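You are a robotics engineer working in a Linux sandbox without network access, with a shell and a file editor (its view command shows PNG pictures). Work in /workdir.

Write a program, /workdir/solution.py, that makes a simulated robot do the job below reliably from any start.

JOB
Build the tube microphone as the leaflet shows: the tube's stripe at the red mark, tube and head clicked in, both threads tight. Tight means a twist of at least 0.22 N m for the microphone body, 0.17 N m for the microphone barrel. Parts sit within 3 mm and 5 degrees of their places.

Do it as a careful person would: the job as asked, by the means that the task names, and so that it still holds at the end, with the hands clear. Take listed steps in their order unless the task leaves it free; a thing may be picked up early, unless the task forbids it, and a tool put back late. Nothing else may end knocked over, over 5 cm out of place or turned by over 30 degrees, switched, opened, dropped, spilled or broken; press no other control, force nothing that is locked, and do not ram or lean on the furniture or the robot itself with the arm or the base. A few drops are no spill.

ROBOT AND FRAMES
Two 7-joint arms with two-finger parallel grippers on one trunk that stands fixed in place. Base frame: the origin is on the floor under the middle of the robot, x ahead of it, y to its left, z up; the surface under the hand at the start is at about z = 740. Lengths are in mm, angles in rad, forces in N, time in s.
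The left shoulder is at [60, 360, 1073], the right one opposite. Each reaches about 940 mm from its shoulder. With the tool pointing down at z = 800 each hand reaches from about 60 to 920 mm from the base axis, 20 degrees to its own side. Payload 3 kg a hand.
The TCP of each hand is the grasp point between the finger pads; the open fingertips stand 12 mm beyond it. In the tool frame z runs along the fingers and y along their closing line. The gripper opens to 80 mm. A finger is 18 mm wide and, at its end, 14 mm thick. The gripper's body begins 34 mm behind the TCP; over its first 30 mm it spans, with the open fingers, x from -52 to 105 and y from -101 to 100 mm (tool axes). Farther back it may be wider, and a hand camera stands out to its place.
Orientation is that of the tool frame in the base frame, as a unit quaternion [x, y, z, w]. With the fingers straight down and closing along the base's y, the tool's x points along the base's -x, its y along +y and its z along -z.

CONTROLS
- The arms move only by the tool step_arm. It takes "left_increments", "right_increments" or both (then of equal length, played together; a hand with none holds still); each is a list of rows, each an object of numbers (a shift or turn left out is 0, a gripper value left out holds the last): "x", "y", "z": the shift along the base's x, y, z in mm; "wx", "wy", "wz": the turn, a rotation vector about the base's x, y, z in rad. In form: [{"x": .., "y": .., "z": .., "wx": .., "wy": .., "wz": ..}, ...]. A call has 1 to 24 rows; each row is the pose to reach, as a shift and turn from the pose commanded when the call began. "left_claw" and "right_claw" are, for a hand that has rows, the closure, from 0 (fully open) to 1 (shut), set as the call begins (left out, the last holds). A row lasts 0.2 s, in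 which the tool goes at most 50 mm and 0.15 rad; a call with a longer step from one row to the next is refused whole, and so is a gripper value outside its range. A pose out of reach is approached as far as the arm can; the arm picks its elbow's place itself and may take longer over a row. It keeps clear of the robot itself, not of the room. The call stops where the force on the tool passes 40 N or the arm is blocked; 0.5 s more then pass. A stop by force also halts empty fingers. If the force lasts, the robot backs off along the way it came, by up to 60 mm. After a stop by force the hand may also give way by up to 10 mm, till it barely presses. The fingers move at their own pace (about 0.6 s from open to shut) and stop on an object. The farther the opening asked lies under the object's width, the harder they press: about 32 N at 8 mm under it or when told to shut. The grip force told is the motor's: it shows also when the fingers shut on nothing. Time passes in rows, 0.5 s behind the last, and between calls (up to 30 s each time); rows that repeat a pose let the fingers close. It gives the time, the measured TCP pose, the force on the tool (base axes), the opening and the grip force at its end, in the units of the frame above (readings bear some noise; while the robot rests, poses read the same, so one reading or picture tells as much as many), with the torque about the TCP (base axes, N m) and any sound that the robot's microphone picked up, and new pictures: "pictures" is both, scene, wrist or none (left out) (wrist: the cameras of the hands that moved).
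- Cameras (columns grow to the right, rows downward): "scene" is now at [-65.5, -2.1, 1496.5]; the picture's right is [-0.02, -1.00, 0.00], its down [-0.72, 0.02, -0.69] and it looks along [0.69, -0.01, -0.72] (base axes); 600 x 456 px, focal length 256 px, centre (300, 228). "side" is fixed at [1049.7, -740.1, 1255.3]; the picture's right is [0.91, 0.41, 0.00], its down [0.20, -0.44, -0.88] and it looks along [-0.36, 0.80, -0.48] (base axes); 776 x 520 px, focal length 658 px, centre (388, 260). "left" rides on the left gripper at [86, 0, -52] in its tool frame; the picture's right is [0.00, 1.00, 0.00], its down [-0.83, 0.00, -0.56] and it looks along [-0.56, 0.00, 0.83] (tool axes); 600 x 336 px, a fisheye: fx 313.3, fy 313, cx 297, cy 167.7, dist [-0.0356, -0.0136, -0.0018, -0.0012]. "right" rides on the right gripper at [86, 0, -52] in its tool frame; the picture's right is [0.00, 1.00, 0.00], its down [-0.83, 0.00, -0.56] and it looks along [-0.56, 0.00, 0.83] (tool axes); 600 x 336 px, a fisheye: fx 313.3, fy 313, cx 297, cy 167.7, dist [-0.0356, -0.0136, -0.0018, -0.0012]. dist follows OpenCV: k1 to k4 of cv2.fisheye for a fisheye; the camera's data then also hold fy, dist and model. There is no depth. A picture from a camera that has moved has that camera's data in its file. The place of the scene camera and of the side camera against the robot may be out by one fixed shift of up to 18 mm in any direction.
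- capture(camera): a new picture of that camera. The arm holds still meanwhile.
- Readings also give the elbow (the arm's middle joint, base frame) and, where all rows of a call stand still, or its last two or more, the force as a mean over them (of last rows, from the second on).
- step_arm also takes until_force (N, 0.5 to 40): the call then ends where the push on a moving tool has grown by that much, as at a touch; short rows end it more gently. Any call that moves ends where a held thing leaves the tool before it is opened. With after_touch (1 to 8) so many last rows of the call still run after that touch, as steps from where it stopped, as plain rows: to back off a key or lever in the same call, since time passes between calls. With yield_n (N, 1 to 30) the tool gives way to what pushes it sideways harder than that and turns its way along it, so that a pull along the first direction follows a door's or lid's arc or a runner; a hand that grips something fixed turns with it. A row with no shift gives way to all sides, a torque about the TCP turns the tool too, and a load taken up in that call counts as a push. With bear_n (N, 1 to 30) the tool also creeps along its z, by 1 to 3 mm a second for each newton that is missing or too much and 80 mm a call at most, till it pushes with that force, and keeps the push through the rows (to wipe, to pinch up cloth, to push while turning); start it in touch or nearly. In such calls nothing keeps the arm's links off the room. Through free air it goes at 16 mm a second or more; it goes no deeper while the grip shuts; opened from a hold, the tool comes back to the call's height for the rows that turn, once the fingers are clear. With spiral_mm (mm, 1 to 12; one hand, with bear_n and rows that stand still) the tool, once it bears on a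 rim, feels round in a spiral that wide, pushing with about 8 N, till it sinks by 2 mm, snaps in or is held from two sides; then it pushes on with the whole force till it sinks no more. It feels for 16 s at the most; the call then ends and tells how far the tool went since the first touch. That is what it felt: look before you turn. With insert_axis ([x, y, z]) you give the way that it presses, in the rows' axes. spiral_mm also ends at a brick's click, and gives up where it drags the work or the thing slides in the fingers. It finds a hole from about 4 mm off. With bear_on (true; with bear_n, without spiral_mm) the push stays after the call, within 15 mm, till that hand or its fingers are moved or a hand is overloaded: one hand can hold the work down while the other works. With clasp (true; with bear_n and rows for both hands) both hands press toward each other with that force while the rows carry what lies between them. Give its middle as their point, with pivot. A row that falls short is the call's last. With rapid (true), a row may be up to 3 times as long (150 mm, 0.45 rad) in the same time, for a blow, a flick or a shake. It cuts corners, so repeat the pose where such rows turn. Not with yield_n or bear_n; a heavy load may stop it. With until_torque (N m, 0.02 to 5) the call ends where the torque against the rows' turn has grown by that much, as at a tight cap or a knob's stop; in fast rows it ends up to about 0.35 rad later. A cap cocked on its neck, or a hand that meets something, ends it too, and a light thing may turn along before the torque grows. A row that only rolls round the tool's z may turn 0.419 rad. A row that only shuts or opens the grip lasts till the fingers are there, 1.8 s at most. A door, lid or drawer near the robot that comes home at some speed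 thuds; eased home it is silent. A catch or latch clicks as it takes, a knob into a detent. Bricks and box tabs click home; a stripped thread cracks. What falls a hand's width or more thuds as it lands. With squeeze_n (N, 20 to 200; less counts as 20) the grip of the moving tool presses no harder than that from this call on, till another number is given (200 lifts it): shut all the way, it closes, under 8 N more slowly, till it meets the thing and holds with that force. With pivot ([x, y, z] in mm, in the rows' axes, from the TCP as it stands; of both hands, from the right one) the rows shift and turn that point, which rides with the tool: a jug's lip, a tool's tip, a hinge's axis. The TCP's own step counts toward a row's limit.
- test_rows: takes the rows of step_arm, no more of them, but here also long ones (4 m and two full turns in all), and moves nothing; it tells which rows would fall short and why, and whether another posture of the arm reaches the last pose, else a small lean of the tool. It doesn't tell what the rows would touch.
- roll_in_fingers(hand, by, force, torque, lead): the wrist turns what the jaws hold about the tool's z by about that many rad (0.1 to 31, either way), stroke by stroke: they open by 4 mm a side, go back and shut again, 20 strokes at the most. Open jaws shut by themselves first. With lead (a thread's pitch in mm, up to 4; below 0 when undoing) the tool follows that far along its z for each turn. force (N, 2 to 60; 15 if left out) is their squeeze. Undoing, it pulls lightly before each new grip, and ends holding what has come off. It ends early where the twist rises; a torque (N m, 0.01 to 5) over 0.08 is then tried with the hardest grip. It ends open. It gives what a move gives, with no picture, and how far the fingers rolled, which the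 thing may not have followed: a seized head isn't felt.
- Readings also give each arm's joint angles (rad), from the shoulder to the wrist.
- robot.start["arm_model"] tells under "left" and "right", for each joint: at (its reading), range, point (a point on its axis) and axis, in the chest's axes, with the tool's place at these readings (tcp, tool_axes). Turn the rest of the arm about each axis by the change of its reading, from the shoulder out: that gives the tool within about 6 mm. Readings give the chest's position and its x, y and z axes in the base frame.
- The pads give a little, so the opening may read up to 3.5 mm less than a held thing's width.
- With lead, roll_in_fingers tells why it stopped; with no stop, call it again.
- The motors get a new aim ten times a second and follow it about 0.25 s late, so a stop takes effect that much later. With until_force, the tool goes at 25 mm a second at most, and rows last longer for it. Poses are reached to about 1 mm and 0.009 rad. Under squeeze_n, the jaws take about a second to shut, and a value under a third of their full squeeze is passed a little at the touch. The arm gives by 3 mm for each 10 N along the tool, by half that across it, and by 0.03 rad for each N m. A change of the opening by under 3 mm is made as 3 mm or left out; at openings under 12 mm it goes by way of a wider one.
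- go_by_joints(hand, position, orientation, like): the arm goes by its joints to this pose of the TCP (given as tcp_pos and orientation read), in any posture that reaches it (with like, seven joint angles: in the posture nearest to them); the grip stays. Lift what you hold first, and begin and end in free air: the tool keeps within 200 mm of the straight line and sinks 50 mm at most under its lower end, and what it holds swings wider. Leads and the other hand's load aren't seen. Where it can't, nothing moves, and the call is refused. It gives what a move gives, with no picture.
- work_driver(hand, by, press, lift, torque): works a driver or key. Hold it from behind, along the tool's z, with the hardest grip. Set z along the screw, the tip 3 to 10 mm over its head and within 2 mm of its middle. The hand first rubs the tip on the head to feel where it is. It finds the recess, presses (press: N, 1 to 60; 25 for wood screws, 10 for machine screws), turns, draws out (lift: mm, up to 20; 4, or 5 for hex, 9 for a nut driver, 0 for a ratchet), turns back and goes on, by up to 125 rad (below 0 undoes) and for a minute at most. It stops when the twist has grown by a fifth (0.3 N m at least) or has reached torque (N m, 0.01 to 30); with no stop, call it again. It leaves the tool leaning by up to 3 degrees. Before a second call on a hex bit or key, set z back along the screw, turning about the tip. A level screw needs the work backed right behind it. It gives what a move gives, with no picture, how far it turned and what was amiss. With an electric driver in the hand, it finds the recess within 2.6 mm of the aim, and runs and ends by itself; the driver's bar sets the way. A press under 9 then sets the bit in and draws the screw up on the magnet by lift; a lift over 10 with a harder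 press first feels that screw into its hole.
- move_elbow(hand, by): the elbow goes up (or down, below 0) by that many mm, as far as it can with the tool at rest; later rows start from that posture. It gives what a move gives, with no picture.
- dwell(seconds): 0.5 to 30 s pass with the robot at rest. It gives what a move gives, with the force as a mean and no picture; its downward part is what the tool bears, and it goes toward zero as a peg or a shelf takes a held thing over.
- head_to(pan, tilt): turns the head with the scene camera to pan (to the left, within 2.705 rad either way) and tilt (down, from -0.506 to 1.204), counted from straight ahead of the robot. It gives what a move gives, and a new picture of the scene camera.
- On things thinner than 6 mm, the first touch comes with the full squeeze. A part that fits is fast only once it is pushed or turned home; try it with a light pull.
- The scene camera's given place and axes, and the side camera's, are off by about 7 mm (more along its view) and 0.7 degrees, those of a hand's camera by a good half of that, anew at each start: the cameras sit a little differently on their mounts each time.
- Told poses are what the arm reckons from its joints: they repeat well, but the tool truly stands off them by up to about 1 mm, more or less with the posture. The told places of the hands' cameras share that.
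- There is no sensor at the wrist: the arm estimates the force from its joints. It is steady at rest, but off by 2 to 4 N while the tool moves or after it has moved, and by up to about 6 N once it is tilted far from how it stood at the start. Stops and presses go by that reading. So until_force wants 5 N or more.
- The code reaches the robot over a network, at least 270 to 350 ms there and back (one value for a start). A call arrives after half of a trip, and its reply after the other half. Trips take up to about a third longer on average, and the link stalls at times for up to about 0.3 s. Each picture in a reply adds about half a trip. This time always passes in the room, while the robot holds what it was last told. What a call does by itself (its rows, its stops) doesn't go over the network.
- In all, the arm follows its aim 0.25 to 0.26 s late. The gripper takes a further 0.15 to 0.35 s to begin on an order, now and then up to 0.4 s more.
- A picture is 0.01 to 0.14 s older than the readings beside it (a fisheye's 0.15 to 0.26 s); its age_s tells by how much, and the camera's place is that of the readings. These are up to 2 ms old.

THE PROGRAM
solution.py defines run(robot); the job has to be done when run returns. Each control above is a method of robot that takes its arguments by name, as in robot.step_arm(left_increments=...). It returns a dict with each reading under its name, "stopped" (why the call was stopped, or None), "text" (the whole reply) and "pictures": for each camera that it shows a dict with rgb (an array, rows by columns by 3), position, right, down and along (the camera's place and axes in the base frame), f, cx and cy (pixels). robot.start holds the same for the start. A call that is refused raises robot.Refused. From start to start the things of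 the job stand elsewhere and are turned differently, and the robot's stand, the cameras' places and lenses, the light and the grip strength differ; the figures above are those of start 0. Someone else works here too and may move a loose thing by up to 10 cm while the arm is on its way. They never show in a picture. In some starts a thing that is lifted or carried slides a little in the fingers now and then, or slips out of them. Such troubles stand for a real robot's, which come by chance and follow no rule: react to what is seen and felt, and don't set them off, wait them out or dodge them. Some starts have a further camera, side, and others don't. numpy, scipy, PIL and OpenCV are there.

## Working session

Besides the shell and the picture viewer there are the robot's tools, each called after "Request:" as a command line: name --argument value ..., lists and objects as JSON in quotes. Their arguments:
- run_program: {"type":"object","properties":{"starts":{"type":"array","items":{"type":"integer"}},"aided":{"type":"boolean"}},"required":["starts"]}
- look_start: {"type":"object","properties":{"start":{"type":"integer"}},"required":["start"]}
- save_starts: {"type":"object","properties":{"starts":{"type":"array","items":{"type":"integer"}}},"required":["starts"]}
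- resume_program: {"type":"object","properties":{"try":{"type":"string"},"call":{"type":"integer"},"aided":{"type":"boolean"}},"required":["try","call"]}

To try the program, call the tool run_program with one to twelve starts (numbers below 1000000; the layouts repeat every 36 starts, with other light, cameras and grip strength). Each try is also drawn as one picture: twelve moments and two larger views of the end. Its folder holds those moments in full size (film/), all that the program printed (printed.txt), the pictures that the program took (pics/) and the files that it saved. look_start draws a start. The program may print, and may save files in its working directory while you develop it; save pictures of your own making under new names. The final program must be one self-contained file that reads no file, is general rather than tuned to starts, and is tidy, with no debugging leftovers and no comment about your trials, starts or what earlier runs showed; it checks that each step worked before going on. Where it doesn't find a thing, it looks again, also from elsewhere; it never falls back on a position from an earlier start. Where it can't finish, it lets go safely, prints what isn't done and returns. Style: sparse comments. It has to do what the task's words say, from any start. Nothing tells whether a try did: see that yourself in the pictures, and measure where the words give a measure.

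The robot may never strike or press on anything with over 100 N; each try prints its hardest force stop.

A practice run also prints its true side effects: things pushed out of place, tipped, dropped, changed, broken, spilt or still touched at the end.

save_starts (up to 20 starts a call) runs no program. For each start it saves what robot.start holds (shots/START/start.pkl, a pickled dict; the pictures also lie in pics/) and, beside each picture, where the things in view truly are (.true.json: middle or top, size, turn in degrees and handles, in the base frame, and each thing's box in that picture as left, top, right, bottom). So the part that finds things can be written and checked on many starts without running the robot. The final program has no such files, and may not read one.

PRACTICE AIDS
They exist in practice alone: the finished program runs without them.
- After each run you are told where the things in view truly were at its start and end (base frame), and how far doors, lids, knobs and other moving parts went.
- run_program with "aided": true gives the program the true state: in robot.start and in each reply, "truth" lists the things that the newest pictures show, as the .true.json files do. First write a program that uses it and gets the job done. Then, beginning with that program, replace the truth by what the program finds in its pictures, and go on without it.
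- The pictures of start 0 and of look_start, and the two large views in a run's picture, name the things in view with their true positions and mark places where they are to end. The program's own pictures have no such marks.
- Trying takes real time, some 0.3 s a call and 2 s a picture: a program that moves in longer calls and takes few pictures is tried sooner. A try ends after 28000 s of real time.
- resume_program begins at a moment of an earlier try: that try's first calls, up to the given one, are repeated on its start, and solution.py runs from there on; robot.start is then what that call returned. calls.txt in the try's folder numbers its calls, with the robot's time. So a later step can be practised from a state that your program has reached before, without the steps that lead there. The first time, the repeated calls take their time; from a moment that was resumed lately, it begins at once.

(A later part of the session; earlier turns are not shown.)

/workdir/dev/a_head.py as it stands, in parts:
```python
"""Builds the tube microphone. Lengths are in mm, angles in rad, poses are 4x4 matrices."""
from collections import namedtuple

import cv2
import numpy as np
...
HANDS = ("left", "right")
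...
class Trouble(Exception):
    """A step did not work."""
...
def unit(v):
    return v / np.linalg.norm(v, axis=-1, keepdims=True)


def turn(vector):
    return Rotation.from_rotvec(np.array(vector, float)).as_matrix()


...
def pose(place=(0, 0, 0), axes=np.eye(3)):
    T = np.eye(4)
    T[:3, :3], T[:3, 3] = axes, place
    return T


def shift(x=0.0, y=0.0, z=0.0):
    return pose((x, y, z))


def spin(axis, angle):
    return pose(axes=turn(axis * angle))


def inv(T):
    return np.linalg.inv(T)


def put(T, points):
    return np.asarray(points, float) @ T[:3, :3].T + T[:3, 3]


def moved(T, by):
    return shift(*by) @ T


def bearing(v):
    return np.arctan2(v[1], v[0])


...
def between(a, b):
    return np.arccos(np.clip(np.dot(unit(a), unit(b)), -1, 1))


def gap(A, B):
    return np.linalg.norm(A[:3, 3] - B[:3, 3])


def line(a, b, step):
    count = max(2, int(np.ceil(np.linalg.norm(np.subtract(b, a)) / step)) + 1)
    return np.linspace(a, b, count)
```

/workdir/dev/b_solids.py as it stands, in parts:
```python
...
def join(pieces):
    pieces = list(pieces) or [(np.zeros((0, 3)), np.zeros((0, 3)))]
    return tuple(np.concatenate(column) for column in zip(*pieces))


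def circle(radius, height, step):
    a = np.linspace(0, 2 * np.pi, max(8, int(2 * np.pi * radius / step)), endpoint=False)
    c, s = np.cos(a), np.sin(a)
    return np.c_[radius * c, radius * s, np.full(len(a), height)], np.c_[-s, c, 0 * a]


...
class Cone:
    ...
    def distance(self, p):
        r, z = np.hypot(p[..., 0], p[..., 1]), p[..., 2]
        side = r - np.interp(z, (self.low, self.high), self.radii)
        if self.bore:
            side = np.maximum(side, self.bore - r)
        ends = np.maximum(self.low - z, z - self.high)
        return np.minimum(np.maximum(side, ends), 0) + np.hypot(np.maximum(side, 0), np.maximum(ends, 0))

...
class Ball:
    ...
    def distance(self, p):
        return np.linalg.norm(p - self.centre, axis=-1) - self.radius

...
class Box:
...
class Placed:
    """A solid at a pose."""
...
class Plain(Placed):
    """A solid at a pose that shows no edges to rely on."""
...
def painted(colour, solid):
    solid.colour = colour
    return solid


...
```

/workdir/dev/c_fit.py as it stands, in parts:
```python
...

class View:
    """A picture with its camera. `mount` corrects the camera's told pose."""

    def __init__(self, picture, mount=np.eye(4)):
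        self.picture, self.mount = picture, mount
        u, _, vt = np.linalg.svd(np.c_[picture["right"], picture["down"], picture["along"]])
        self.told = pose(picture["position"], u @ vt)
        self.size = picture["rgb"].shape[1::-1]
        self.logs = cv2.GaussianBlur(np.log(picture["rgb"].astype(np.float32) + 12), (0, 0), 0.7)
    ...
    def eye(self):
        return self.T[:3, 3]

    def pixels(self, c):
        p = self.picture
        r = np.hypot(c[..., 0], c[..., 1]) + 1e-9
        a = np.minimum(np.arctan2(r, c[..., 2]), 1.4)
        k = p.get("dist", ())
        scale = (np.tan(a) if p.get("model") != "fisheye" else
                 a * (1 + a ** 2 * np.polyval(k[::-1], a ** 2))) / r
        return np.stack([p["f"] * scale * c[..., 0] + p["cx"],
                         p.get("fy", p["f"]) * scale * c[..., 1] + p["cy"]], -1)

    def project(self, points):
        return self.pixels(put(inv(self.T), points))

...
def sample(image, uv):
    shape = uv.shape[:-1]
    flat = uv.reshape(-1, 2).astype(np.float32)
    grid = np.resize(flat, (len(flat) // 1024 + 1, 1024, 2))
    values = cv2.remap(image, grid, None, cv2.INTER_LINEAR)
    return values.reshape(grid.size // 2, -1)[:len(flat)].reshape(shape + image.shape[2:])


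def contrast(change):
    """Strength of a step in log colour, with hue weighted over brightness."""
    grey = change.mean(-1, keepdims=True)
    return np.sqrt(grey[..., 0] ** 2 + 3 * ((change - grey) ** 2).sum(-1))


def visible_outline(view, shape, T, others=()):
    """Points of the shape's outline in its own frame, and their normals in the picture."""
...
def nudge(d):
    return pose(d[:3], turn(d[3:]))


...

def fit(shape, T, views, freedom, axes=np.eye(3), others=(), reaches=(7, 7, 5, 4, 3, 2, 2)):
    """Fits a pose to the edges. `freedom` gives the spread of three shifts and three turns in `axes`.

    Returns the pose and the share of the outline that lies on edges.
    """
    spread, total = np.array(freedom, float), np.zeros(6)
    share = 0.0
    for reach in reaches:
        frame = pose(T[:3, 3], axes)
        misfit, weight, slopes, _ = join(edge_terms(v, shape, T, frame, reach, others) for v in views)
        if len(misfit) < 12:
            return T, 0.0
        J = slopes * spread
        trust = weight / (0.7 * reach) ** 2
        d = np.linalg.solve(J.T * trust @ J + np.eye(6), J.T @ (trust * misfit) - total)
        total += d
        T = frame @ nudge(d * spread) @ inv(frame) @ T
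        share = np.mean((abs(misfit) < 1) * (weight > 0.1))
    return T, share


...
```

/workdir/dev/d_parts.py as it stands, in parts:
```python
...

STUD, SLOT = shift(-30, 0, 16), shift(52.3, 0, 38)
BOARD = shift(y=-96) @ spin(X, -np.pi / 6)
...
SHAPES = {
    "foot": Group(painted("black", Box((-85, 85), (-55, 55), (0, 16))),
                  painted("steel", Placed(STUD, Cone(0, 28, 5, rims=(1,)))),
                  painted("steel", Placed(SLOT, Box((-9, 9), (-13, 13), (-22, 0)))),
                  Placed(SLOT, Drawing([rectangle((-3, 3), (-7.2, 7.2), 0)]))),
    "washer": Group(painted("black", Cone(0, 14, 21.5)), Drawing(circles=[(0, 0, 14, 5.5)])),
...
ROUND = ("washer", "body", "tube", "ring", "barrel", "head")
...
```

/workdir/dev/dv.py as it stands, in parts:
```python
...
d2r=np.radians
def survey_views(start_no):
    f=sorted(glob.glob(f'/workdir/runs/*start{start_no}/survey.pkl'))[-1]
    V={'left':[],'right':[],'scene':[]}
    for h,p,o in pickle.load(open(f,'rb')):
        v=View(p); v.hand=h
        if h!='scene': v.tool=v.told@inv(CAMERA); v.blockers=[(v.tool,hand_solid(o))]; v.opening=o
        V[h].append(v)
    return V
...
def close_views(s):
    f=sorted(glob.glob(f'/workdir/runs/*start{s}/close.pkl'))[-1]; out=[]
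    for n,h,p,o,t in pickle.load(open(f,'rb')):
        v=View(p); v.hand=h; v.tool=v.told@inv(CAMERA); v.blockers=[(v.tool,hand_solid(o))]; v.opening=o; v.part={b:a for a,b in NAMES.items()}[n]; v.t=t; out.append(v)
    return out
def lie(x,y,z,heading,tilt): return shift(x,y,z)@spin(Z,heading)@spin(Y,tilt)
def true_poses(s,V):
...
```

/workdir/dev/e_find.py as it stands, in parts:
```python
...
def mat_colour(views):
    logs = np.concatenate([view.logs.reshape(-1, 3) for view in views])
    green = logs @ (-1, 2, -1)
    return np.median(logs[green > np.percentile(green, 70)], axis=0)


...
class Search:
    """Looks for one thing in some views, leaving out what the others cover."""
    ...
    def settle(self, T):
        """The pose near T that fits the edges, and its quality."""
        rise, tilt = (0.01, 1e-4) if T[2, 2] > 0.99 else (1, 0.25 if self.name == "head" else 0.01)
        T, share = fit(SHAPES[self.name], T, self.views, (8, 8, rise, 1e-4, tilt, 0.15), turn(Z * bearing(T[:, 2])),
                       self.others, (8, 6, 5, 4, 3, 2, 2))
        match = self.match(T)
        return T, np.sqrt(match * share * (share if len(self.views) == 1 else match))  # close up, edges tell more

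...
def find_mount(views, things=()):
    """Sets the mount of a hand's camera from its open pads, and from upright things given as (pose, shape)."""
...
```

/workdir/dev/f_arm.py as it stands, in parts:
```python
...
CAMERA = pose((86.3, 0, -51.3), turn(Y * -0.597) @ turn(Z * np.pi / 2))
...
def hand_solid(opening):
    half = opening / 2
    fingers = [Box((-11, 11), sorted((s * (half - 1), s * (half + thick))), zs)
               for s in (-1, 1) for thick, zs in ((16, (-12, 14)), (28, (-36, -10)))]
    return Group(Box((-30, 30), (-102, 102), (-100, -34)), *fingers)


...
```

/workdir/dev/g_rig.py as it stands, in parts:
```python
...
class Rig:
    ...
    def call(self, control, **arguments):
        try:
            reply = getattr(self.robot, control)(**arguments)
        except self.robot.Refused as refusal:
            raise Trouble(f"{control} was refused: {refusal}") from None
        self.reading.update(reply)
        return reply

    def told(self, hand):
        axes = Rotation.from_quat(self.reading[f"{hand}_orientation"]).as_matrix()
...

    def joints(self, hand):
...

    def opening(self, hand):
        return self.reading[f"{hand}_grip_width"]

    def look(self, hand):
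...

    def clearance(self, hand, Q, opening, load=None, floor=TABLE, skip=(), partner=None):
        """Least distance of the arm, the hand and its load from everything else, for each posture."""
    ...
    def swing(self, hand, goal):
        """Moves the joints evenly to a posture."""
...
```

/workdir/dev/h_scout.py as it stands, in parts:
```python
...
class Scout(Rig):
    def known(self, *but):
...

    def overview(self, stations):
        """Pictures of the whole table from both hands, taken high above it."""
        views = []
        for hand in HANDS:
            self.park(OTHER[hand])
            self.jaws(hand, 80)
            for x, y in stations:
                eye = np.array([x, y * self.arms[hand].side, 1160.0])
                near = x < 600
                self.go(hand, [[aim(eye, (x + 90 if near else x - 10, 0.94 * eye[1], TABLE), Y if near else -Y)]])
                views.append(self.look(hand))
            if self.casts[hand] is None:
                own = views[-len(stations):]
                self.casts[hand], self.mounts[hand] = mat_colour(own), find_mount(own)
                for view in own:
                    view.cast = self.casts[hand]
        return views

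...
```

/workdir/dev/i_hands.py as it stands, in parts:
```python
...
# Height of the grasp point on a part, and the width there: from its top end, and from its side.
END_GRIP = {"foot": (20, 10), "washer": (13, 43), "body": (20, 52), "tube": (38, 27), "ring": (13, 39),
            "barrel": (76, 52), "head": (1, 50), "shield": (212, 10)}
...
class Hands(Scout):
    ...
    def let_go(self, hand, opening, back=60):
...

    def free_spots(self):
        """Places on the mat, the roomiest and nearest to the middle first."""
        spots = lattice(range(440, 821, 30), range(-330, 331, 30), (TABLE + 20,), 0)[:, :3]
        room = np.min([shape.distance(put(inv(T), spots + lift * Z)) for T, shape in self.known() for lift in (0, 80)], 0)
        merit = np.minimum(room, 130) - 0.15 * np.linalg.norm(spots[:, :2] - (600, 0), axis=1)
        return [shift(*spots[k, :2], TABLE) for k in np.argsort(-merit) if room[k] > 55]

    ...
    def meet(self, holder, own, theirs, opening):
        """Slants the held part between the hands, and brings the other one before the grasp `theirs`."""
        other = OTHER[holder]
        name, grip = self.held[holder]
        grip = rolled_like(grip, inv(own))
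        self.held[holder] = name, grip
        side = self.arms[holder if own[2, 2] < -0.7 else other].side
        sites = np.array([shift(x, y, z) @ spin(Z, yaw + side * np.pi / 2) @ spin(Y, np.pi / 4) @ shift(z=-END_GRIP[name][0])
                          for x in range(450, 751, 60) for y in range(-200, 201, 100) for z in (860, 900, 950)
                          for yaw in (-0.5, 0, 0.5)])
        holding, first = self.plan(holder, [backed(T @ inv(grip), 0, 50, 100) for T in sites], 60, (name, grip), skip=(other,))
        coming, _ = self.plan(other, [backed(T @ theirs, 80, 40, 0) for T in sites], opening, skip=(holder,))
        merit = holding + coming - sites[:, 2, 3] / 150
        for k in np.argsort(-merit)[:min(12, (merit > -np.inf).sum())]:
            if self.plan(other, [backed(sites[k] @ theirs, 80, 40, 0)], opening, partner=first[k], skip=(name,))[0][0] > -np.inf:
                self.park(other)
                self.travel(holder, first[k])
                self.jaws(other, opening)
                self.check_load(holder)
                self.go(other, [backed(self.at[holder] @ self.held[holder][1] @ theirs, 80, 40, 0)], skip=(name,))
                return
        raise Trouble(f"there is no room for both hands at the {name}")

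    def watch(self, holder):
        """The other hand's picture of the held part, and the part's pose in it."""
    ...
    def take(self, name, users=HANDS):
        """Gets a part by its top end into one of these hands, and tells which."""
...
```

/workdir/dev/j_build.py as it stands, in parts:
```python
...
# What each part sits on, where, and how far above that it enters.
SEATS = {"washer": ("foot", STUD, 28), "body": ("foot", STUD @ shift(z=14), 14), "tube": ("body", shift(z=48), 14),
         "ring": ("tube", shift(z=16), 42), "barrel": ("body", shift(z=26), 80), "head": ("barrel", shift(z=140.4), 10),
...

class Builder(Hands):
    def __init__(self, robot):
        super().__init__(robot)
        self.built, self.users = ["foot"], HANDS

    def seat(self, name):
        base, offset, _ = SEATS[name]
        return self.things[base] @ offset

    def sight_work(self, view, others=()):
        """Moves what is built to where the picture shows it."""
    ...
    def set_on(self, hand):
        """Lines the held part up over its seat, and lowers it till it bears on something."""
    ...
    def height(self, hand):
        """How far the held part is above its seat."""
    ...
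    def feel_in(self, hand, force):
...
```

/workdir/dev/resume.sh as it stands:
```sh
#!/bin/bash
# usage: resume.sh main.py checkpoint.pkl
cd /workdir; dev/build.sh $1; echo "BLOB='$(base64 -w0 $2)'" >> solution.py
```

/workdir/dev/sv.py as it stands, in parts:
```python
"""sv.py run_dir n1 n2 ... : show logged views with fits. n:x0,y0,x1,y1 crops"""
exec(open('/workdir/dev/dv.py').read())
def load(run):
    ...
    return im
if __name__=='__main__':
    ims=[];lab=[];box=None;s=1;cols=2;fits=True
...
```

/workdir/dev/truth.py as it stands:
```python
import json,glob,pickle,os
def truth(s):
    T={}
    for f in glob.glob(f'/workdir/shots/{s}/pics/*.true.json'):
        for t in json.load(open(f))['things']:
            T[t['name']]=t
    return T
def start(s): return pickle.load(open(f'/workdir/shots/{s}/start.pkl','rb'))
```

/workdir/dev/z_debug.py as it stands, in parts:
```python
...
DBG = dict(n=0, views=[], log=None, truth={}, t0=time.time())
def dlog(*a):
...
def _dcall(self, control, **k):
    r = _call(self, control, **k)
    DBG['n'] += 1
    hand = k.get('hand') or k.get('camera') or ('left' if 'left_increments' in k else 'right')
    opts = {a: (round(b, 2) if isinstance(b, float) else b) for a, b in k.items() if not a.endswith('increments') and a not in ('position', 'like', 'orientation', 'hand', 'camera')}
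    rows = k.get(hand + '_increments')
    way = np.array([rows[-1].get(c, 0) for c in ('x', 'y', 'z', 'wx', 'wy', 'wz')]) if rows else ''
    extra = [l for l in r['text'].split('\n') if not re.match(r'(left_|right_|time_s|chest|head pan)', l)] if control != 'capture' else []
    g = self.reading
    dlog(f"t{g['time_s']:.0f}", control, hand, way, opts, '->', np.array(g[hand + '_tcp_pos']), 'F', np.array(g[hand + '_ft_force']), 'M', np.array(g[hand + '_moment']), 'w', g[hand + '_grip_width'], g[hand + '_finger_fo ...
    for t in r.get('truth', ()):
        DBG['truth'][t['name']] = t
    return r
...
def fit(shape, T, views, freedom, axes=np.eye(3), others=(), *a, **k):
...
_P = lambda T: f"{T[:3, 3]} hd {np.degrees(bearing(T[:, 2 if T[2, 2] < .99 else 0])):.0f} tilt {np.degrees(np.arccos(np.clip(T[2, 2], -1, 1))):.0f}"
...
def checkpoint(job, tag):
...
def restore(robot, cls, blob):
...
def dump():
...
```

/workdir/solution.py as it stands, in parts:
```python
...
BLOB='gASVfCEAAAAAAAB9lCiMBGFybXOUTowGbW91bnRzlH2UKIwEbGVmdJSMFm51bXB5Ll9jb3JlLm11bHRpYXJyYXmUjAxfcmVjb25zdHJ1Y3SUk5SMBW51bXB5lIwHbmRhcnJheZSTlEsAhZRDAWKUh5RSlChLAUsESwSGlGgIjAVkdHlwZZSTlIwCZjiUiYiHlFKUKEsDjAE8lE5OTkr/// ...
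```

```bash
cd /workdir; grep -v "go_by_joints" runs/012_start83/log.txt | cut -c1-480 | grep -v "step_arm.*{} ->"
```

```text
[61] t106 step_arm left [0. 0. 0. 0. 0. 0.] {'left_claw': 0.25} -> [532.3  15.  772.4] F [-0.7 -0.6  1.7] M [ 0.13 -0.04  0.01] w 60.3 0.1 
[63] t110 step_arm left [0. 0. 0. 0. 0. 0.] {'left_claw': 1.0} -> [533.3  15.5 832.2] F [-0.3  0.9 -0.3] M [-0.06 -0.04  0.06] w 0.0 29.0 
[65] t116 step_arm left [  0.   0. -75.   0.   0.   0.] {'until_force': 8} -> [557.3  53.8 771.1] F [0.1 0.  1.3] M [0.03 0.04 0.03] w 0.0 29.5  stopped in row 18 (left hand): the force on the tool changed by as much as was asked; 
[65] touch (5, 30, 0) 771.3026843034578
[68] t124 step_arm left [  0.   0. -75.   0.   0.   0.] {'until_force': 8} -> [543.3  97.2 752.1] F [ 0.  -1.6  0.4] M [ 0.28 -0.04  0.01] w 0.0 29.2  stopped in row 24 (left hand): the force on the tool changed by as much as was asked; 
[68] touch (5, 75, 0) 752.3026843034578
[71] t130 step_arm left [  0.   0. -75.   0.   0.   0.] {'until_force': 38} -> [528.9  28.6 797. ] F [0.1 1.2 1.5] M [-0.07 -0.06  0.1 ] w 0.0 1.8  stops so far: 1, the hardest at 45 N stopped in row 14 (left hand): the force on the tool passed its limit at 45 N (the readings are from after the stop); 
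[71] touch (-30, 14, 0) 797.2026843034578
[73] t131 capture left  {} -> [527.   28.4 820.1] F [0.8 0.  0.5] M [0.06 0.1  0.  ] w 0.0 0.1 
[73] {'name': 'shock washer', 'centre': [532.0, 15.0, 766.0], 'size': [42.0, 42.0, 14.0], 'yaw': 48.0, 'tilt': 0, 'foot_top_z': [759.0, 773.0]}
[73]    choose body right w52 cost 0.00
[77] t140 step_arm right [0. 0. 0. 0. 0. 0.] {'right_claw': 0.15} -> [ 399.8 -519.8 1129.9] F [-0.6 -1.7  1.9] M [ 0.24 -0.16  0.04] w 67.9 0.1  stops so far: 1, the hardest at 45 N
[81] t147 capture right  {} -> [ 744.  -107.1  840. ] F [-0.2 -1.3  0.8] M [ 0.08 -0.01 -0.03] w 67.9 0.1 
[81]    best body q 0.52 [ 743.49 -108.12  740.  ] hd 3 tilt 0
[81]    spot body True [ 743.49 -108.12  740.  ] hd 3 tilt 0
[84] t151 capture right  {} -> [ 743.5 -108.   800. ] F [ 0.3 -1.8  2.1] M [0.2  0.16 0.04] w 67.9 0.0 
[84]    best body q 0.16 [ 748.15 -112.44  740.  ] hd 2 tilt 0
[84]    spot body True [ 743.21 -107.91  740.  ] hd 3 tilt 0
[88] t157 step_arm right [  0.  -0. -25.   0.   0.   0.] {'until_force': 12} -> [ 744.2 -107.9  760.2] F [-1.7 -1.1  2.2] M [ 0.05 -0.11  0.24] w 67.9 0.0  stops so far: 1, the hardest at 45 N
[89] t159 step_arm right [0. 0. 0. 0. 0. 0.] {'right_claw': 0.5} -> [ 744.1 -107.9  760.3] F [-1.4 -1.1  1.7] M [ 0.02 -0.16  0.25] w 51.3 39.0  stops so far: 1, the hardest at 45 N
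[90] CHECKPOINT took_body
[92] t163 capture right  {} -> [531.   15.1 835.1] F [-0.2 -1.3 -1.1] M [ 0.13 -0.09 -0.05] w 51.3 39.4 
[92]    fit body check_load 0.66 at [531.59  15.23 814.65] moved [ 0.39  0.03 -0.04] [-0.02  0.87  0.  ]
[92]    fit group sight_work 0.35 at [561.46  22.73 740.83] moved [ 1.77 -1.13 -0.04] [ 0.   -0.   -0.31]
[94] t165 capture right  {} -> [532.4  14.8 817.3] F [-0.4 -1.8  0.3] M [ 0.17 -0.07  0.06] w 51.3 39.1 
[94]    fit body check_load 0.66 at [532.53  14.64 797.36] moved [ 0.18  0.02 -0.29] [-0.01 -0.26  0.  ]
[94]    fit group sight_work 0.67 at [561.39  22.04 740.39] moved [-0.07 -0.69 -0.44] [-0.   -0.    0.14]
[96] t167 capture right  {} -> [532.6  13.7 809.2] F [-0.7 -1.2  0.6] M [ 0.02 -0.15  0.1 ] w 51.3 39.2 
[96]    fit body check_load 0.66 at [532.66  13.8  789.75] moved [ 0.05  0.02 -0.21] [ 0.  -0.3  0. ]
[96]    fit group sight_work 0.65 at [561.02  22.44 740.53] moved [-0.37  0.4   0.14] [ 0.   -0.    0.13]
[98] t171 step_arm right [  0.   0. -21.   0.   0.   0.] {'until_force': 7} -> [532.5  14.3 799.5] F [-0.2 -0.9  1.4] M [0.08 0.06 0.  ] w 51.3 38.9  stops so far: 1, the hardest at 45 N stopped in row 6 (right hand): the force on the tool changed by as much as was asked; 
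[98] height 9.53361599990626
[98] CHECKPOINT set_body
[99] t176 step_arm right [0. 0. 0. 0. 0. 0.] {'bear_n': 10, 'spiral_mm': 3, 'insert_axis': [0, 0, -1]} -> [532.4  14.  799.5] F [ 0.9  0.9 -1. ] M [0.05 0.09 0.01] w 51.3 38.7  the right tool went since the first touch: [-0.1, -0.2, 0.0] stops so far: 1, the hardest at 45 N stopped in row 3 (right hand): it sank and bears again, or is held from two sides; 
[99] height 9.534808184713484
[99] CHECKPOINT felt_body
[100] t176 capture right  {} -> [532.4  14.  799.5] F [ 0.9  0.9 -1. ] M [0.05 0.09 0.01] w 51.3 38.7 
[100] {'name': 'microphone body', 'centre': [531.0, 15.0, 803.0], 'size': [52.0, 52.0, 48.0], 'yaw': 96.0, 'tilt': 0, 'foot_top_z': [779.0, 827.0]}
[101] t197 roll_in_fingers right  {'by': 6.28, 'force': 15, 'torque': 0.35, 'lead': 2.0} -> [532.   14.  799.4] F [-0.8 -0.5  0.4] M [-0.02 -0.1  -0.04] w 65.5 0.0 stops so far: 1, the hardest at 45 N fingers rolled: 6.283 strokes: 3
[102] t197 capture right  {} -> [532.   14.  799.4] F [-0.8 -0.5  0.4] M [-0.02 -0.1  -0.04] w 65.5 0.0 
[102] {'name': 'microphone body', 'centre': [531.0, 15.0, 801.0], 'size': [52.0, 52.0, 48.0], 'yaw': 96.0, 'tilt': 0, 'foot_top_z': [777.0, 825.0]}
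[103] t227 roll_in_fingers right  {'by': 6.28, 'force': 15, 'torque': 0.35, 'lead': 2.0} -> [532.   13.8 798.7] F [-0.8 -1.5  0.2] M [ 0.09 -0.05  0.08] w 65.5 0.0 stops so far: 1, the hardest at 45 N fingers rolled: 6.283 strokes: 4
[104] t227 capture right  {} -> [532.   13.8 798.7] F [-0.8 -1.5  0.2] M [ 0.09 -0.05  0.08] w 65.5 0.0 
[104] {'name': 'microphone body', 'centre': [531.0, 15.0, 800.0], 'size': [52.0, 52.0, 48.0], 'yaw': 96.0, 'tilt': 0, 'foot_top_z': [776.0, 824.0]}
[105] t259 roll_in_fingers right  {'by': 6.28, 'force': 15, 'torque': 0.35, 'lead': 2.0} -> [531.4  13.7 798. ] F [ 0.4 -2.2  1.3] M [ 0.27  0.05 -0.14] w 65.5 0.1 stops so far: 1, the hardest at 45 N fingers rolled: 6.283 strokes: 4
[106] t259 capture right  {} -> [531.4  13.7 798. ] F [ 0.4 -2.2  1.3] M [ 0.27  0.05 -0.14] w 65.5 0.1 
[106] {'name': 'microphone body', 'centre': [531.0, 15.0, 798.0], 'size': [52.0, 52.0, 48.0], 'yaw': 96.0, 'tilt': 0, 'foot_top_z': [774.0, 822.0]}
[107] t290 roll_in_fingers right  {'by': 6.28, 'force': 15, 'torque': 0.35, 'lead': 2.0} -> [530.9  13.8 796.8] F [-0.4 -0.7  1.5] M [-0.07 -0.09 -0.04] w 65.5 0.0 stops so far: 1, the hardest at 45 N fingers rolled: 6.283 strokes: 4
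[108] t290 capture right  {} -> [530.9  13.8 796.8] F [-0.4 -0.7  1.5] M [-0.07 -0.09 -0.04] w 65.5 0.0 
[108] {'name': 'microphone body', 'centre': [531.0, 15.0, 797.0], 'size': [52.0, 52.0, 48.0], 'yaw': 97.0, 'tilt': 0, 'foot_top_z': [773.0, 821.0]}
```

```bash
cd /workdir; python3 - <<'E'
s=open('dev/d_parts.py').read()
s=s.replace("shift(-30, 0, 16), shift(52.3","shift(-30, 0, 19), shift(52.3")
s=s.replace('''painted("black", Box((-85, 85), (-55, 55), (0, 16))),
                  painted("steel", Placed(STUD, Cone(0, 28, 5, rims=(1,)))),
                  painted("steel", Placed(SLOT, Box((-9, 9), (-13, 13), (-22, 0)))),''','''painted("black", Box((-85, 85), (-55, 55), (0, 16))),
                  painted("black", Plain(np.eye(4), Box((-80, 80), (-50, 50), (0, 19)))),
                  painted("steel", Placed(STUD, Cone(0, 25, 5, rims=(1,)))),
                  painted("steel", Placed(SLOT, Box((-9, 9), (-13, 13), (-19, 0)))),''')
open('dev/d_parts.py','w').write(s)
s=open('dev/h_scout.py').read()
s=s.replace('''    def overview(''','''    def room(self, points, *but):
        """Distance of the points from the nearest thing."""
        return np.min([shape.distance(put(inv(T), points)) for T, shape in self.known(*but)], axis=0)

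    def overview(''',1)
open('dev/h_scout.py','w').write(s)
s=open('dev/i_hands.py').read()
s=s.replace('"foot": (20, 10)','"foot": (17, 10)')
s=s.replace('''np.min([shape.distance(put(inv(T), spots + lift * Z)) for T, shape in self.known() for lift in (0, 80)], 0)''','''np.minimum(self.room(spots), self.room(spots + 80 * Z))''')
s=s.replace('''                          for yaw in (-0.5, 0, 0.5)])
''','''                          for yaw in (-0.5, 0, 0.5)])
        sweep = circle(110, END_GRIP[name][0] + 55, 20)[0]
        sites = sites[[self.room(put(T, sweep)).min() > 40 for T in sites]]
''')
open('dev/i_hands.py','w').write(s)
s=open('dev/j_build.py').read()
s=s.replace('"washer": ("foot", STUD, 28), "body": ("foot", STUD @ shift(z=14), 14)','"washer": ("foot", STUD, 25), "body": ("foot", STUD @ shift(z=14), 11)')
s+='''
    def roll_wrist(self, hand, angle):
        goal = np.r_[self.joints(hand)[:6], angle]
        if self.clearance(hand, line(self.joints(hand), goal, 0.1), self.opening(hand), self.held[hand]).min() < 0:
            raise Trouble(f"there is no room to turn the {hand} wrist")
        self.swing(hand, goal)

    def find_stripe(self, hand):
        """Turns the held tube round before the other hand's camera, and learns where its stripe is."""
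        arm, profiles = self.arms[hand], []
        rolls = np.linspace(arm.low[6] + 0.15, arm.high[6] - 0.15, 9)
        for roll in rolls if self.joints(hand)[6] < rolls.mean() else rolls[::-1]:
            self.roll_wrist(hand, roll)
            profiles.append(base_profile(*self.watch(hand)))
        angle, strength = stripe_in(profiles)
        if strength < 0.25:
            raise Trouble("the tube's stripe isn't to be seen")
        self.held[hand] = "tube", self.held[hand][1] @ spin(Z, angle)

    def find_mark(self, view):
        """Sets the built body's x through its red mark."""
        T, others = self.things["body"], self.known("body")
        T, _ = fit(SHAPES["body"], T, [view], (2, 2, 1, 1e-4, 1e-4, 1e-4), others=others)
        points = put(T, AROUND[:, None] * np.linspace(13, 18, 6)[:, None] + 48 * Z)
        redness = (sample(view.logs, view.project(points)) @ (1, -1, 0)).mean(1)
        angle, strength = peak(redness - np.median(redness))
        if strength < 0.2:
            raise Trouble("the body's red mark isn't to be seen")
        self.things["body"], _ = fit(SHAPES["body"], T @ spin(Z, angle), [view], (1, 1, 0.5, 1e-4, 1e-4, 0.03),
                                     others=others, reaches=(3, 2, 2))
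'''
s=s.replace('''

class Builder''','''DEGREES = np.radians(np.arange(360))
AROUND = np.c_[np.cos(DEGREES), np.sin(DEGREES), 0 * DEGREES]


def peak(profile):
    """Angle and height of the highest narrow peak in a profile round a circle."""
    best = sum(np.roll(profile, k) for k in range(-3, 4)).argmax()
    near = np.arange(-12, 13)
    values = np.roll(profile, -best)[near]
    weights = np.maximum(values - values.max() / 2, 1e-9)
    return np.radians(best + weights @ near / weights.sum()), values.max()


def base_profile(view, T):
    """Paleness round the tube's base, where it faces the camera."""
    points = put(T, 16.4 * AROUND[:, None] + np.linspace(3, 13, 11)[:, None] * Z)
    facing = (unit(view.eye - points[:, 5]) * (AROUND @ T[:3, :3].T)).sum(1) > 0.4
    pale = np.percentile(sample(view.logs, view.project(points))[..., 1:].mean(-1), 25, axis=1)
    return np.ma.array(pale - np.median(pale[facing]), mask=~facing)


def stripe_in(profiles):
    """A glint stays put while the tube turns, so the stripe is what all pictures agree on."""
    profiles = np.ma.array(profiles)
    return peak((profiles.min(0) + np.ma.median(profiles, 0)).filled(0) / 2)


class Builder''',1)
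open('dev/j_build.py','w').write(s)
E
cat > dev/main_b.py <<'E'
def run(robot):
    job=restore(robot,Builder,BLOB); hand='right'; DBG['n']=108
    try:
        job.at[hand]=job.told(hand)
        job.call('roll_in_fingers',hand=hand,by=6.28,force=15,torque=0.35,lead=1.5); job.at[hand]=job.told(hand)
        job.let_go(hand,70,50); job.built.append('body'); job.things['body']=job.seat('body')
        job.find_mark(job.look(hand)); dlog(_P(job.things['body']),DBG['truth']['microphone body']); checkpoint(job,'body_done')
        name='tube'
        hand=job.take(name); checkpoint(job,'took_'+name)
        job.find_stripe(hand); checkpoint(job,'stripe')
        h=job.set_on(hand); dlog('height',h); checkpoint(job,'set_'+name)
        job.look(hand); dlog(DBG['truth']['microphone tube'])
        job.feel_in(hand,25); dlog('height',job.height(hand)); checkpoint(job,'felt_'+name)
        job.look(hand); dlog(DBG['truth']['microphone tube'])
    except Trouble as e:
        print('TROUBLE',e)
    finally: dump()
E
sed -i 's/|the commanded pose.\*"/|the commanded pose.*|stops so far: \\d+, the hardest at \\d+ N"/' dev/z_debug.py
dev/resume.sh dev/main_b.py runs/012_start83/cp_99_felt_body.pkl; tail -3 runs/012_start83/calls.txt
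```

```text
106 259.3 s capture
107 289.5 s roll_in_fingers
108 289.8 s capture
```

Request:
resume_program --try "012_start83" --call 108 --aided true

```text
start 83: the program ran to its end; ended at 321 s after 11 calls; force stops 1, the hardest at 45 N; side effects: none; picture: runs/013_start83/film.png
truly, at the start (base frame, mm): microphone foot middle [561.0, 23.0, 762.0], turned 16.0 degrees; shock washer middle [563.0, 390.0, 747.0], turned 122.0 degrees; tube damper ring middle [429.0, -233.0, 746.0], turned 4.0 degrees; pop shield middle [710.0, -382.0, 852.0], turned -90.0 degrees; microphone body middle [743.0, -107.0, 764.0], turned 48.0 degrees; microphone tube middle [570.0, -175.0, 756.0], turned -103.0 degrees; microphone barrel middle [783.0, 238.0, 766.0], turned 54.0 degrees; capsule head middle [634.0, -312.0, 765.0], turned 100.0 degrees
truly, at the end (base frame, mm): microphone foot middle [560.0, 23.0, 762.0], turned 16.0 degrees; shock washer middle [531.0, 14.0, 766.0], turned 48.0 degrees; tube damper ring middle [429.0, -233.0, 746.0], turned 4.0 degrees; pop shield middle [710.0, -382.0, 852.0], turned -90.0 degrees; microphone body middle [531.0, 14.0, 797.0], turned 87.0 degrees; microphone tube middle [570.0, -175.0, 756.0], turned -103.0 degrees; microphone barrel middle [783.0, 238.0, 766.0], turned 54.0 degrees; capsule head middle [634.0, -312.0, 765.0], turned 100.0 degrees; leaflet middle [926.0, -75.0, 873.0], turned -96.0 degrees
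TROUBLE the tube isn't where it was
calls 119 real 200
```

```bash
cd /workdir; cat > dev/lg.sh <<'E'
#!/bin/bash
# lg.sh run [from] [to] : short log
d=$(ls -d /workdir/runs/*$1 | tail -1)
awk -F'[][]' -v a=${2:-0} -v b=${3:-99999} '$2>=a && $2<=b' $d/log.txt | grep -v "go_by_joints.*[0-9] *$" | grep -v "step_arm.*{} ->.*[0-9] *$" | grep -v "capture" | sed -E 's/ M \[[^]]*\]//; s/\[0\. 0\. 0\. 0\. 0\. 0\.\] //; s/the force on the tool changed by as much as was asked/felt/; s/ +/ /g' | cut -c1-${W:-330}
E
chmod +x dev/lg.sh; dev/lg.sh start83
```

```text
[109] t303 roll_in_fingers right {'by': 6.28, 'force': 15, 'torque': 0.35, 'lead': 1.5} -> [530.9 13.9 796.7] F [-0.2 -0.4 1.3] w 65.5 0.0 fingers rolled: 0.209 strokes: 2 stopped: the twist at the wrist rose to the torque asked for
[110] t305 step_arm right {'right_claw': 0.12} -> [530.9 13.9 796.7] F [-0.2 -0.4 1.2] w 70.5 0.1 
[112] fit body find_mark 0.63 at [531.17 14.12 773.44] moved [-1.05 0.07 -0.09] [ 0. 0. -0.]
[112] fit body find_mark 0.70 at [531.14 14.13 773.41] moved [-0.03 0.01 -0.03] [ 0. 0. -0.09]
[112] [531.14 14.13 773.41] hd -3 tilt 0 {'name': 'microphone body', 'centre': [531.0, 14.0, 797.0], 'size': [52.0, 52.0, 48.0], 'yaw': 87.0, 'tilt': 0, 'foot_top_z': [773.0, 821.0]}
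[112] CHECKPOINT body_done
[112] choose tube left w33 cost 0.00
[115] t313 step_arm left {'left_claw': 0.39} -> [ 399.6 520.3 1130.1] F [ 1.3 -1.2 0.3] w 49.3 0.1 
[119] best tube q 0.24 [ 599.1 -159.79 758.03] hd -121 tilt 96
[119] spot tube False [ 590.77 -171.6 757.73] hd -169 tilt 96
```

```bash
cd /workdir; python3 dev/sv.py r83 s2 b150,80,450,330 119 n 119 && python3 - <<'E'
__name__='x'
exec(open('/workdir/dev/sv.py').read())
v=load('start83')[119]
for f in v.fits: print(f[0],f[1][:3,3],np.degrees(bearing(f[1][:,2])).round(),round(f[2],2))
print(v.truth['microphone tube'])
E
```

```text
tube [ 590.21 -170.58  757.78] -168.0 0.41
tube [ 599.1  -159.79  758.03] -121.0 0.39
tube [ 590.62 -163.33  758.11] -24.0 0.37
tube [ 590.55 -171.5   758.01] 52.0 0.31
tube [ 603.61 -163.79  757.84] -172.0 0.39
{'name': 'microphone tube', 'centre': [570.0, -175.0, 756.0], 'size': [33.0, 33.0, 72.0], 'yaw': -103.0, 'tilt': 96, 'foot_top_z': [732.0, 779.0]}
```

View /tmp/a.png

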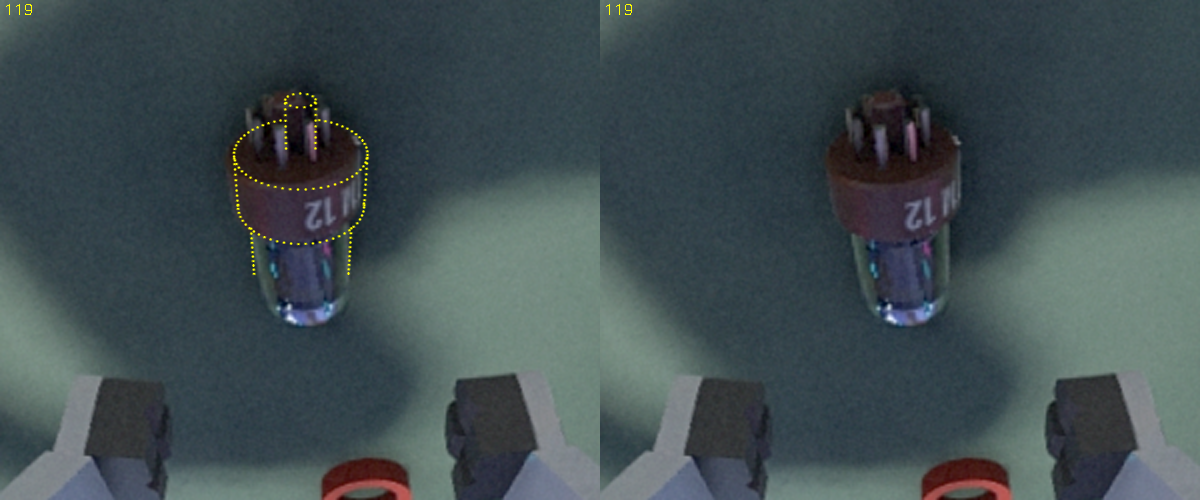

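```bash
cd /workdir; cat > /tmp/mk.py <<'E'
__name__='x'
exec(open('/workdir/dev/sv.py').read())
B=[]
for s in (42,43,47,49,53,61):
    V=survey_views(s); views=V['left']+V['right']; P=true_poses(s,views); c={h:mat_colour(V[h]) for h in HANDS}
    m={}
    for h in HANDS:
        find_mount(V[h]); m[h]=find_mount(V[h],[(P[n],SHAPES[n]) for n in('foot','rack','ring','body','washer')])
    C=close_views(s)
    for v in C: v.mount=m[v.hand]; v.cast=c[v.hand]
    for n in ROUND:
        for h in HANDS:
            vs=[v for v in C if v.part==n and v.hand==h]
            if len(vs)<2 or (n,s)==('washer',61): continue
            oth=[(T,k) for k,T in P.items() if k!=n]
            S=Search(n,vs,[(T,SHAPES[k]) for T,k in oth]); T=max((S.settle(P[n]@spin(X,a)) for a in(0,-.15,.15) if a==0 or P[n][2,2]<.9),key=lambda r:r[1])[0]; T,q=S.settle(T)
            for v in vs: B.append((s,n,v.picture,v.mount,v.opening,v.cast,T,oth))
v=load('013_start83')[119]; T=lie(570,-175,756,d2r(-164),d2r(96))@shift(z=-22)
for k in range(4): B.append((83,'tube',v.picture,v.mount,v.opening,v.cast,T,[]))
pickle.dump(B,open('/tmp/bench.pkl','wb')); print(len(B))
E
python3 /tmp/mk.py
cat > /tmp/bench.py <<'E'
exec(open('/workdir/dev/dv.py').read())
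from collections import defaultdict
import time
B=pickle.load(open('/tmp/bench.pkl','rb'))
def mk(span,side,floor,power):
    def nearest_edges(view, uv, normals, reach):
        k=span(reach)
        offsets = np.arange(-reach - 0.5 - k/2, reach + 0.51 + k/2, 0.5)
        across = uv[:, None] + normals[:, None] * offsets[:, None]
        sideways = (normals @ [[0, -1], [1, 0]])[:, None]
        profile = sum(sample(view.logs, across + j * sideways) for j in side) / len(side)
        sm=sum(profile[:,i:profile.shape[1]-(k-1)+i] for i in range(k))/k
        strength = contrast(sm[:, k+1:] - sm[:, :-k-1])
        left, mid, right = strength[:, :-2], strength[:, 1:-1], strength[:, 2:]
        offsets = offsets[k+1:-k-1]
        merit = np.maximum(mid-floor,1e-6)**power * (mid >= left) * (mid > right) * np.exp(-(offsets / reach) ** 2)
        pick = np.arange(len(uv)), merit.argmax(1)
        bend = np.minimum(left[pick] + right[pick] - 2 * mid[pick], -1e-6)
        offset = offsets[pick[1]] + np.clip((left[pick] - right[pick]) / bend / 4, -0.25, 0.25)
        weight = np.clip((mid[pick] - 0.02) / 0.06, 0, 1) * (merit[pick] > 0)
        return uv + normals * offset[:, None], weight
    return nearest_edges
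def test(label):
    rnd=np.random.default_rng(0); E=defaultdict(list); t0=time.time()
    for s,n,p,m,o,c,T,oth in B:
        v=View(p,m); v.tool=v.told@inv(CAMERA); v.blockers=[(v.tool,hand_solid(o))]; v.cast=c
        a=rnd.uniform(0,6.3); G=moved(T,3*np.array([np.cos(a),np.sin(a),0]))
        if T[2,2]<.9: G=pose(G[:3,3],turn(Z*rnd.choice([-.12,.12]))@G[:3,:3])
        rise, tilt = (0.01, 1e-4) if T[2, 2] > 0.99 else (1, 0.25 if n == "head" else 0.01)
        R,sh=fit(SHAPES[n],G,[v],(8,8,rise,1e-4,tilt,.15),turn(Z*bearing(T[:,2])),[(t,SHAPES[k]) for t,k in oth if gap(t,T)<130],REACH)
        E[n if s!=83 else 's83'].append((gap(R,T),np.degrees(between(R[:3,2],T[:3,2])),sh))
    print(label,round(time.time()-t0),' | '.join(f"{n} {np.median(e,0)[0]:.1f}/{np.median(e,0)[1]:.1f} s{np.median(e,0)[2]:.2f} bad{((e[:,0]>2)|(e[:,1]>4)).sum()}" for n,e in ((n,np.array(e)) for n,e in E.items())),flush=True)
REACH=(8,6,5,4,3,2,2)
if __name__=='__main__':
    S3=(-1.5,0,1.5); S5=(-3,-1.5,0,1.5,3)
    if sys.argv[1]=='0':
        test('base')
        nearest_edges=mk(lambda r:1,S5,0.015,.5); test('k1 S5 f')
        nearest_edges=mk(lambda r:3 if r>2 else 1,S5,0.015,.5); test('k3/1 S5 f')
        nearest_edges=mk(lambda r:3 if r>2 else 2,S5,0.03,.5); test('k3/2 S5 f3')
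    else:
        nearest_edges=mk(lambda r:2,S5,0.02,.5); test('k2 S5 f')
        nearest_edges=mk(lambda r:max(1,int(r)//2),S5,0.02,.5); test('kr S5 f')
        REACH=(12,10,8,6,5,4,3,2,2); test('kr long')
        nearest_edges=mk(lambda r:max(1,int(r)//2),S5,0.02,.8); test('kr long p.8')
E
python3 /tmp/bench.py 0 > /tmp/o0 & python3 /tmp/bench.py 1 > /tmp/o1; wait; cat /tmp/o0 /tmp/o1
```

```text
133
base 7 washer 0.9/0.0 s0.51 bad1 | body 2.7/0.0 s0.27 bad29 | tube 2.6/6.4 s0.42 bad23 | ring 0.3/0.0 s0.66 bad0 | barrel 2.3/6.3 s0.22 bad23 | head 2.3/6.6 s0.36 bad20 | s83 2.1/6.0 s0.52 bad4
k1 S5 f 8 washer 0.8/0.0 s0.54 bad0 | body 2.7/0.0 s0.27 bad25 | tube 2.6/6.1 s0.40 bad23 | ring 0.3/0.0 s0.68 bad0 | barrel 2.2/6.3 s0.22 bad23 | head 2.2/6.1 s0.35 bad21 | s83 2.0/5.7 s0.53 bad4
k3/1 S5 f 8 washer 0.7/0.0 s0.52 bad1 | body 2.8/0.0 s0.26 bad28 | tube 2.6/6.4 s0.40 bad23 | ring 0.3/0.0 s0.68 bad0 | barrel 2.3/6.5 s0.21 bad24 | head 2.3/6.2 s0.35 bad19 | s83 2.0/5.7 s0.52 bad4
k3/2 S5 f3 8 washer 0.7/0.0 s0.54 bad1 | body 2.8/0.0 s0.27 bad28 | tube 2.6/6.3 s0.40 bad23 | ring 0.3/0.0 s0.68 bad0 | barrel 2.3/6.5 s0.23 bad24 | head 2.2/6.1 s0.37 bad19 | s83 2.0/5.8 s0.51 bad4
k2 S5 f 8 washer 0.7/0.0 s0.52 bad1 | body 2.7/0.0 s0.28 bad27 | tube 2.6/6.3 s0.40 bad23 | ring 0.3/0.0 s0.68 bad0 | barrel 2.3/6.4 s0.24 bad24 | head 2.2/6.1 s0.39 bad20 | s83 2.0/5.7 s0.52 bad4
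kr S5 f 8 washer 0.7/0.0 s0.52 bad1 | body 2.8/0.0 s0.26 bad28 | tube 2.6/6.3 s0.40 bad23 | ring 0.3/0.0 s0.67 bad0 | barrel 2.3/6.5 s0.22 bad23 | head 2.2/6.2 s0.35 bad19 | s83 2.0/5.8 s0.53 bad4
kr long 10 washer 0.6/0.0 s0.62 bad0 | body 0.4/0.0 s0.64 bad10 | tube 1.8/4.4 s0.43 bad18 | ring 0.3/0.0 s0.70 bad0 | barrel 1.7/5.2 s0.26 bad18 | head 0.5/6.6 s0.44 bad16 | s83 1.3/3.5 s0.53 bad2
kr long p.8 10 washer 0.6/0.0 s0.61 bad0 | body 0.3/0.0 s0.72 bad10 | tube 1.7/3.6 s0.42 bad14 | ring 0.3/0.0 s0.70 bad0 | barrel 1.7/5.2 s0.27 bad17 | head 0.5/4.9 s0.46 bad14 | s83 1.2/3.5 s0.54 bad2
```

```bash
cd /workdir; python3 - <<'E'
s=open('dev/c_fit.py').read()
s=s.replace('''    def pixels(self, c):''','''    @cached_property
    def edges(self):
        """Strength of the edges across eight directions."""
        du, dv = (cv2.Sobel(cv2.GaussianBlur(self.logs, (0, 0), 0.7), -1, *order) / 8 for order in ((1, 0), (0, 1)))
        across = [contrast(du * np.float32(np.cos(a)) + dv * np.float32(np.sin(a))) for a in np.arange(8) * np.pi / 8]
        return np.array([cv2.GaussianBlur(np.sqrt(np.clip(c, 0.01, CAP)), (0, 0), BLUR) for c in across])

    def pixels(self, c):''',1)
s=s.replace('''def fit(shape, T, views, freedom, axes=np.eye(3), others=(), reaches=(7, 7, 5, 4, 3, 2, 2)):''','''def lock_on(shape, T, views, spread, frame, others):
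    """Of many nudges, drawn ever nearer to the best so far, the one that lays the outline most on edges."""
    outlines = []
    for view in views:
        points, normals = visible_outline(view, shape, T, others)
        uv = view.project(put(T, points))
        slopes = np.stack([view.project(put(frame @ nudge(0.01 * step) @ inv(frame) @ T, points)) - uv
                           for step in np.diag(spread)]) / 0.01
        outlines.append((view, uv, slopes, np.round(bearing(normals.T) * 8 / np.pi).astype(int) % 8))
    count = max(sum(len(uv) for _, uv, *_ in outlines), 1)
    random, best = np.random.default_rng(0), np.zeros((1, 6))
    for scale, keep in ((0.9, 30), (0.3, 12), (0.15, 5), (0.07, 2), (0.03, 1)):
        trials = np.vstack([best, random.choice(best, 700) + random.normal(0, scale, (700, 6))])
        scores = -PRIOR * (trials ** 2).sum(1)
        for view, uv, slopes, directions in outlines:
            u, v = np.clip(uv + np.tensordot(trials, slopes, 1) + 0.5, 0, np.subtract(view.size, 1)).astype(int).T
            scores += view.edges[directions[:, None], v, u].sum(0) / count
        best = trials[np.argsort(-scores)[:keep]]
    return best[0]


def fit(shape, T, views, freedom, axes=np.eye(3), others=()):''')
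s=s.replace('''    spread, total = np.array(freedom, float), np.zeros(6)
    share = 0.0
    for reach in reaches:
        frame''','''    spread, frame = np.array(freedom, float), pose(T[:3, 3], axes)
    total, share = lock_on(shape, T, views, spread, frame, others), 0.0
    T = frame @ nudge(total * spread) @ inv(frame) @ T
    for reach in REACHES:
        frame''')
s=s.replace("class View:","CAP,BLUR,PRIOR,REACHES=0.15,0.8,0.001,(4,3,2,2)\n\n\nclass View:")
open('dev/c_fit.py','w').write(s)
s=open('dev/a_head.py').read()
s=s.replace("from collections import namedtuple\n","from collections import namedtuple\nfrom functools import cached_property\n")
open('dev/a_head.py','w').write(s)
s=open('dev/e_find.py').read()
s=s.replace('''(8, 8, rise, 1e-4, tilt, 0.15), turn(Z * bearing(T[:, 2])),
                       self.others, (8, 6, 5, 4, 3, 2, 2))''','''(4, 4, rise, 1e-4, tilt, 0.15), turn(Z * bearing(T[:, 2])),
                       self.others)''')
open('dev/e_find.py','w').write(s)
s=open('dev/j_build.py').read()
s=s.replace('''0.03),
                                     others=others, reaches=(3, 2, 2))''','''0.03),
                                     others=others)''')
open('dev/j_build.py','w').write(s)
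s=open('/tmp/bench.py').read()
s=s.replace("(8,8,rise","(4,4,rise").replace(",REACH)",")")
s=s[:s.index("if __name__")]+'''
S3=(-1.5,0,1.5); S5=(-3,-1.5,0,1.5,3)
if sys.argv[1]=='0':
    test('base'); CAP=.08; test('cap.08'); BLUR=1.3; test('blur1.3')
else:
    nearest_edges=mk(lambda r:1,S5,0.015,.5); test('k1 S5 f')
    nearest_edges=mk(lambda r:2,S5,0.02,.8); test('k2 S5 f p.8')
    REACHES=(6,5,4,3,2,2); test('longer')
'''
open('/tmp/bench.py','w').write(s)
E
python3 /tmp/mk.py; python3 /tmp/bench.py 0 > /tmp/o0 & python3 /tmp/bench.py 1 > /tmp/o1; wait; cat /tmp/o0 /tmp/o1
```

```text
133
base 34 washer 0.7/0.0 s0.65 bad0 | body 0.2/0.0 s0.77 bad0 | tube 0.6/0.3 s0.65 bad0 | ring 0.3/0.0 s0.66 bad0 | barrel 0.7/0.2 s0.85 bad0 | head 0.3/0.3 s0.82 bad1 | s83 0.8/0.2 s0.58 bad0
cap.08 35 washer 0.7/0.0 s0.63 bad0 | body 0.2/0.0 s0.77 bad0 | tube 0.5/0.3 s0.63 bad0 | ring 0.3/0.0 s0.69 bad0 | barrel 0.6/0.2 s0.85 bad0 | head 0.3/0.4 s0.82 bad1 | s83 0.9/0.2 s0.62 bad0
blur1.3 34 washer 0.7/0.0 s0.62 bad0 | body 0.2/0.0 s0.78 bad0 | tube 0.6/0.4 s0.63 bad0 | ring 0.3/0.0 s0.68 bad0 | barrel 0.7/0.2 s0.85 bad0 | head 0.4/0.2 s0.80 bad1 | s83 1.1/0.7 s0.58 bad0
k1 S5 f 34 washer 0.7/0.0 s0.64 bad0 | body 0.2/0.0 s0.76 bad0 | tube 0.6/0.3 s0.65 bad0 | ring 0.3/0.0 s0.68 bad0 | barrel 0.7/0.3 s0.84 bad0 | head 0.4/0.4 s0.81 bad1 | s83 0.9/0.4 s0.62 bad0
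k2 S5 f p.8 34 washer 0.7/0.0 s0.62 bad0 | body 0.2/0.0 s0.78 bad0 | tube 0.6/0.4 s0.64 bad0 | ring 0.3/0.0 s0.69 bad0 | barrel 0.6/0.3 s0.84 bad0 | head 0.3/0.3 s0.82 bad1 | s83 0.9/0.4 s0.59 bad0
longer 37 washer 0.8/0.0 s0.62 bad0 | body 0.2/0.0 s0.78 bad0 | tube 0.6/0.4 s0.64 bad0 | ring 0.2/0.0 s0.70 bad0 | barrel 0.7/0.3 s0.84 bad0 | head 0.3/0.3 s0.82 bad1 | s83 1.0/0.4 s0.58 bad0
```

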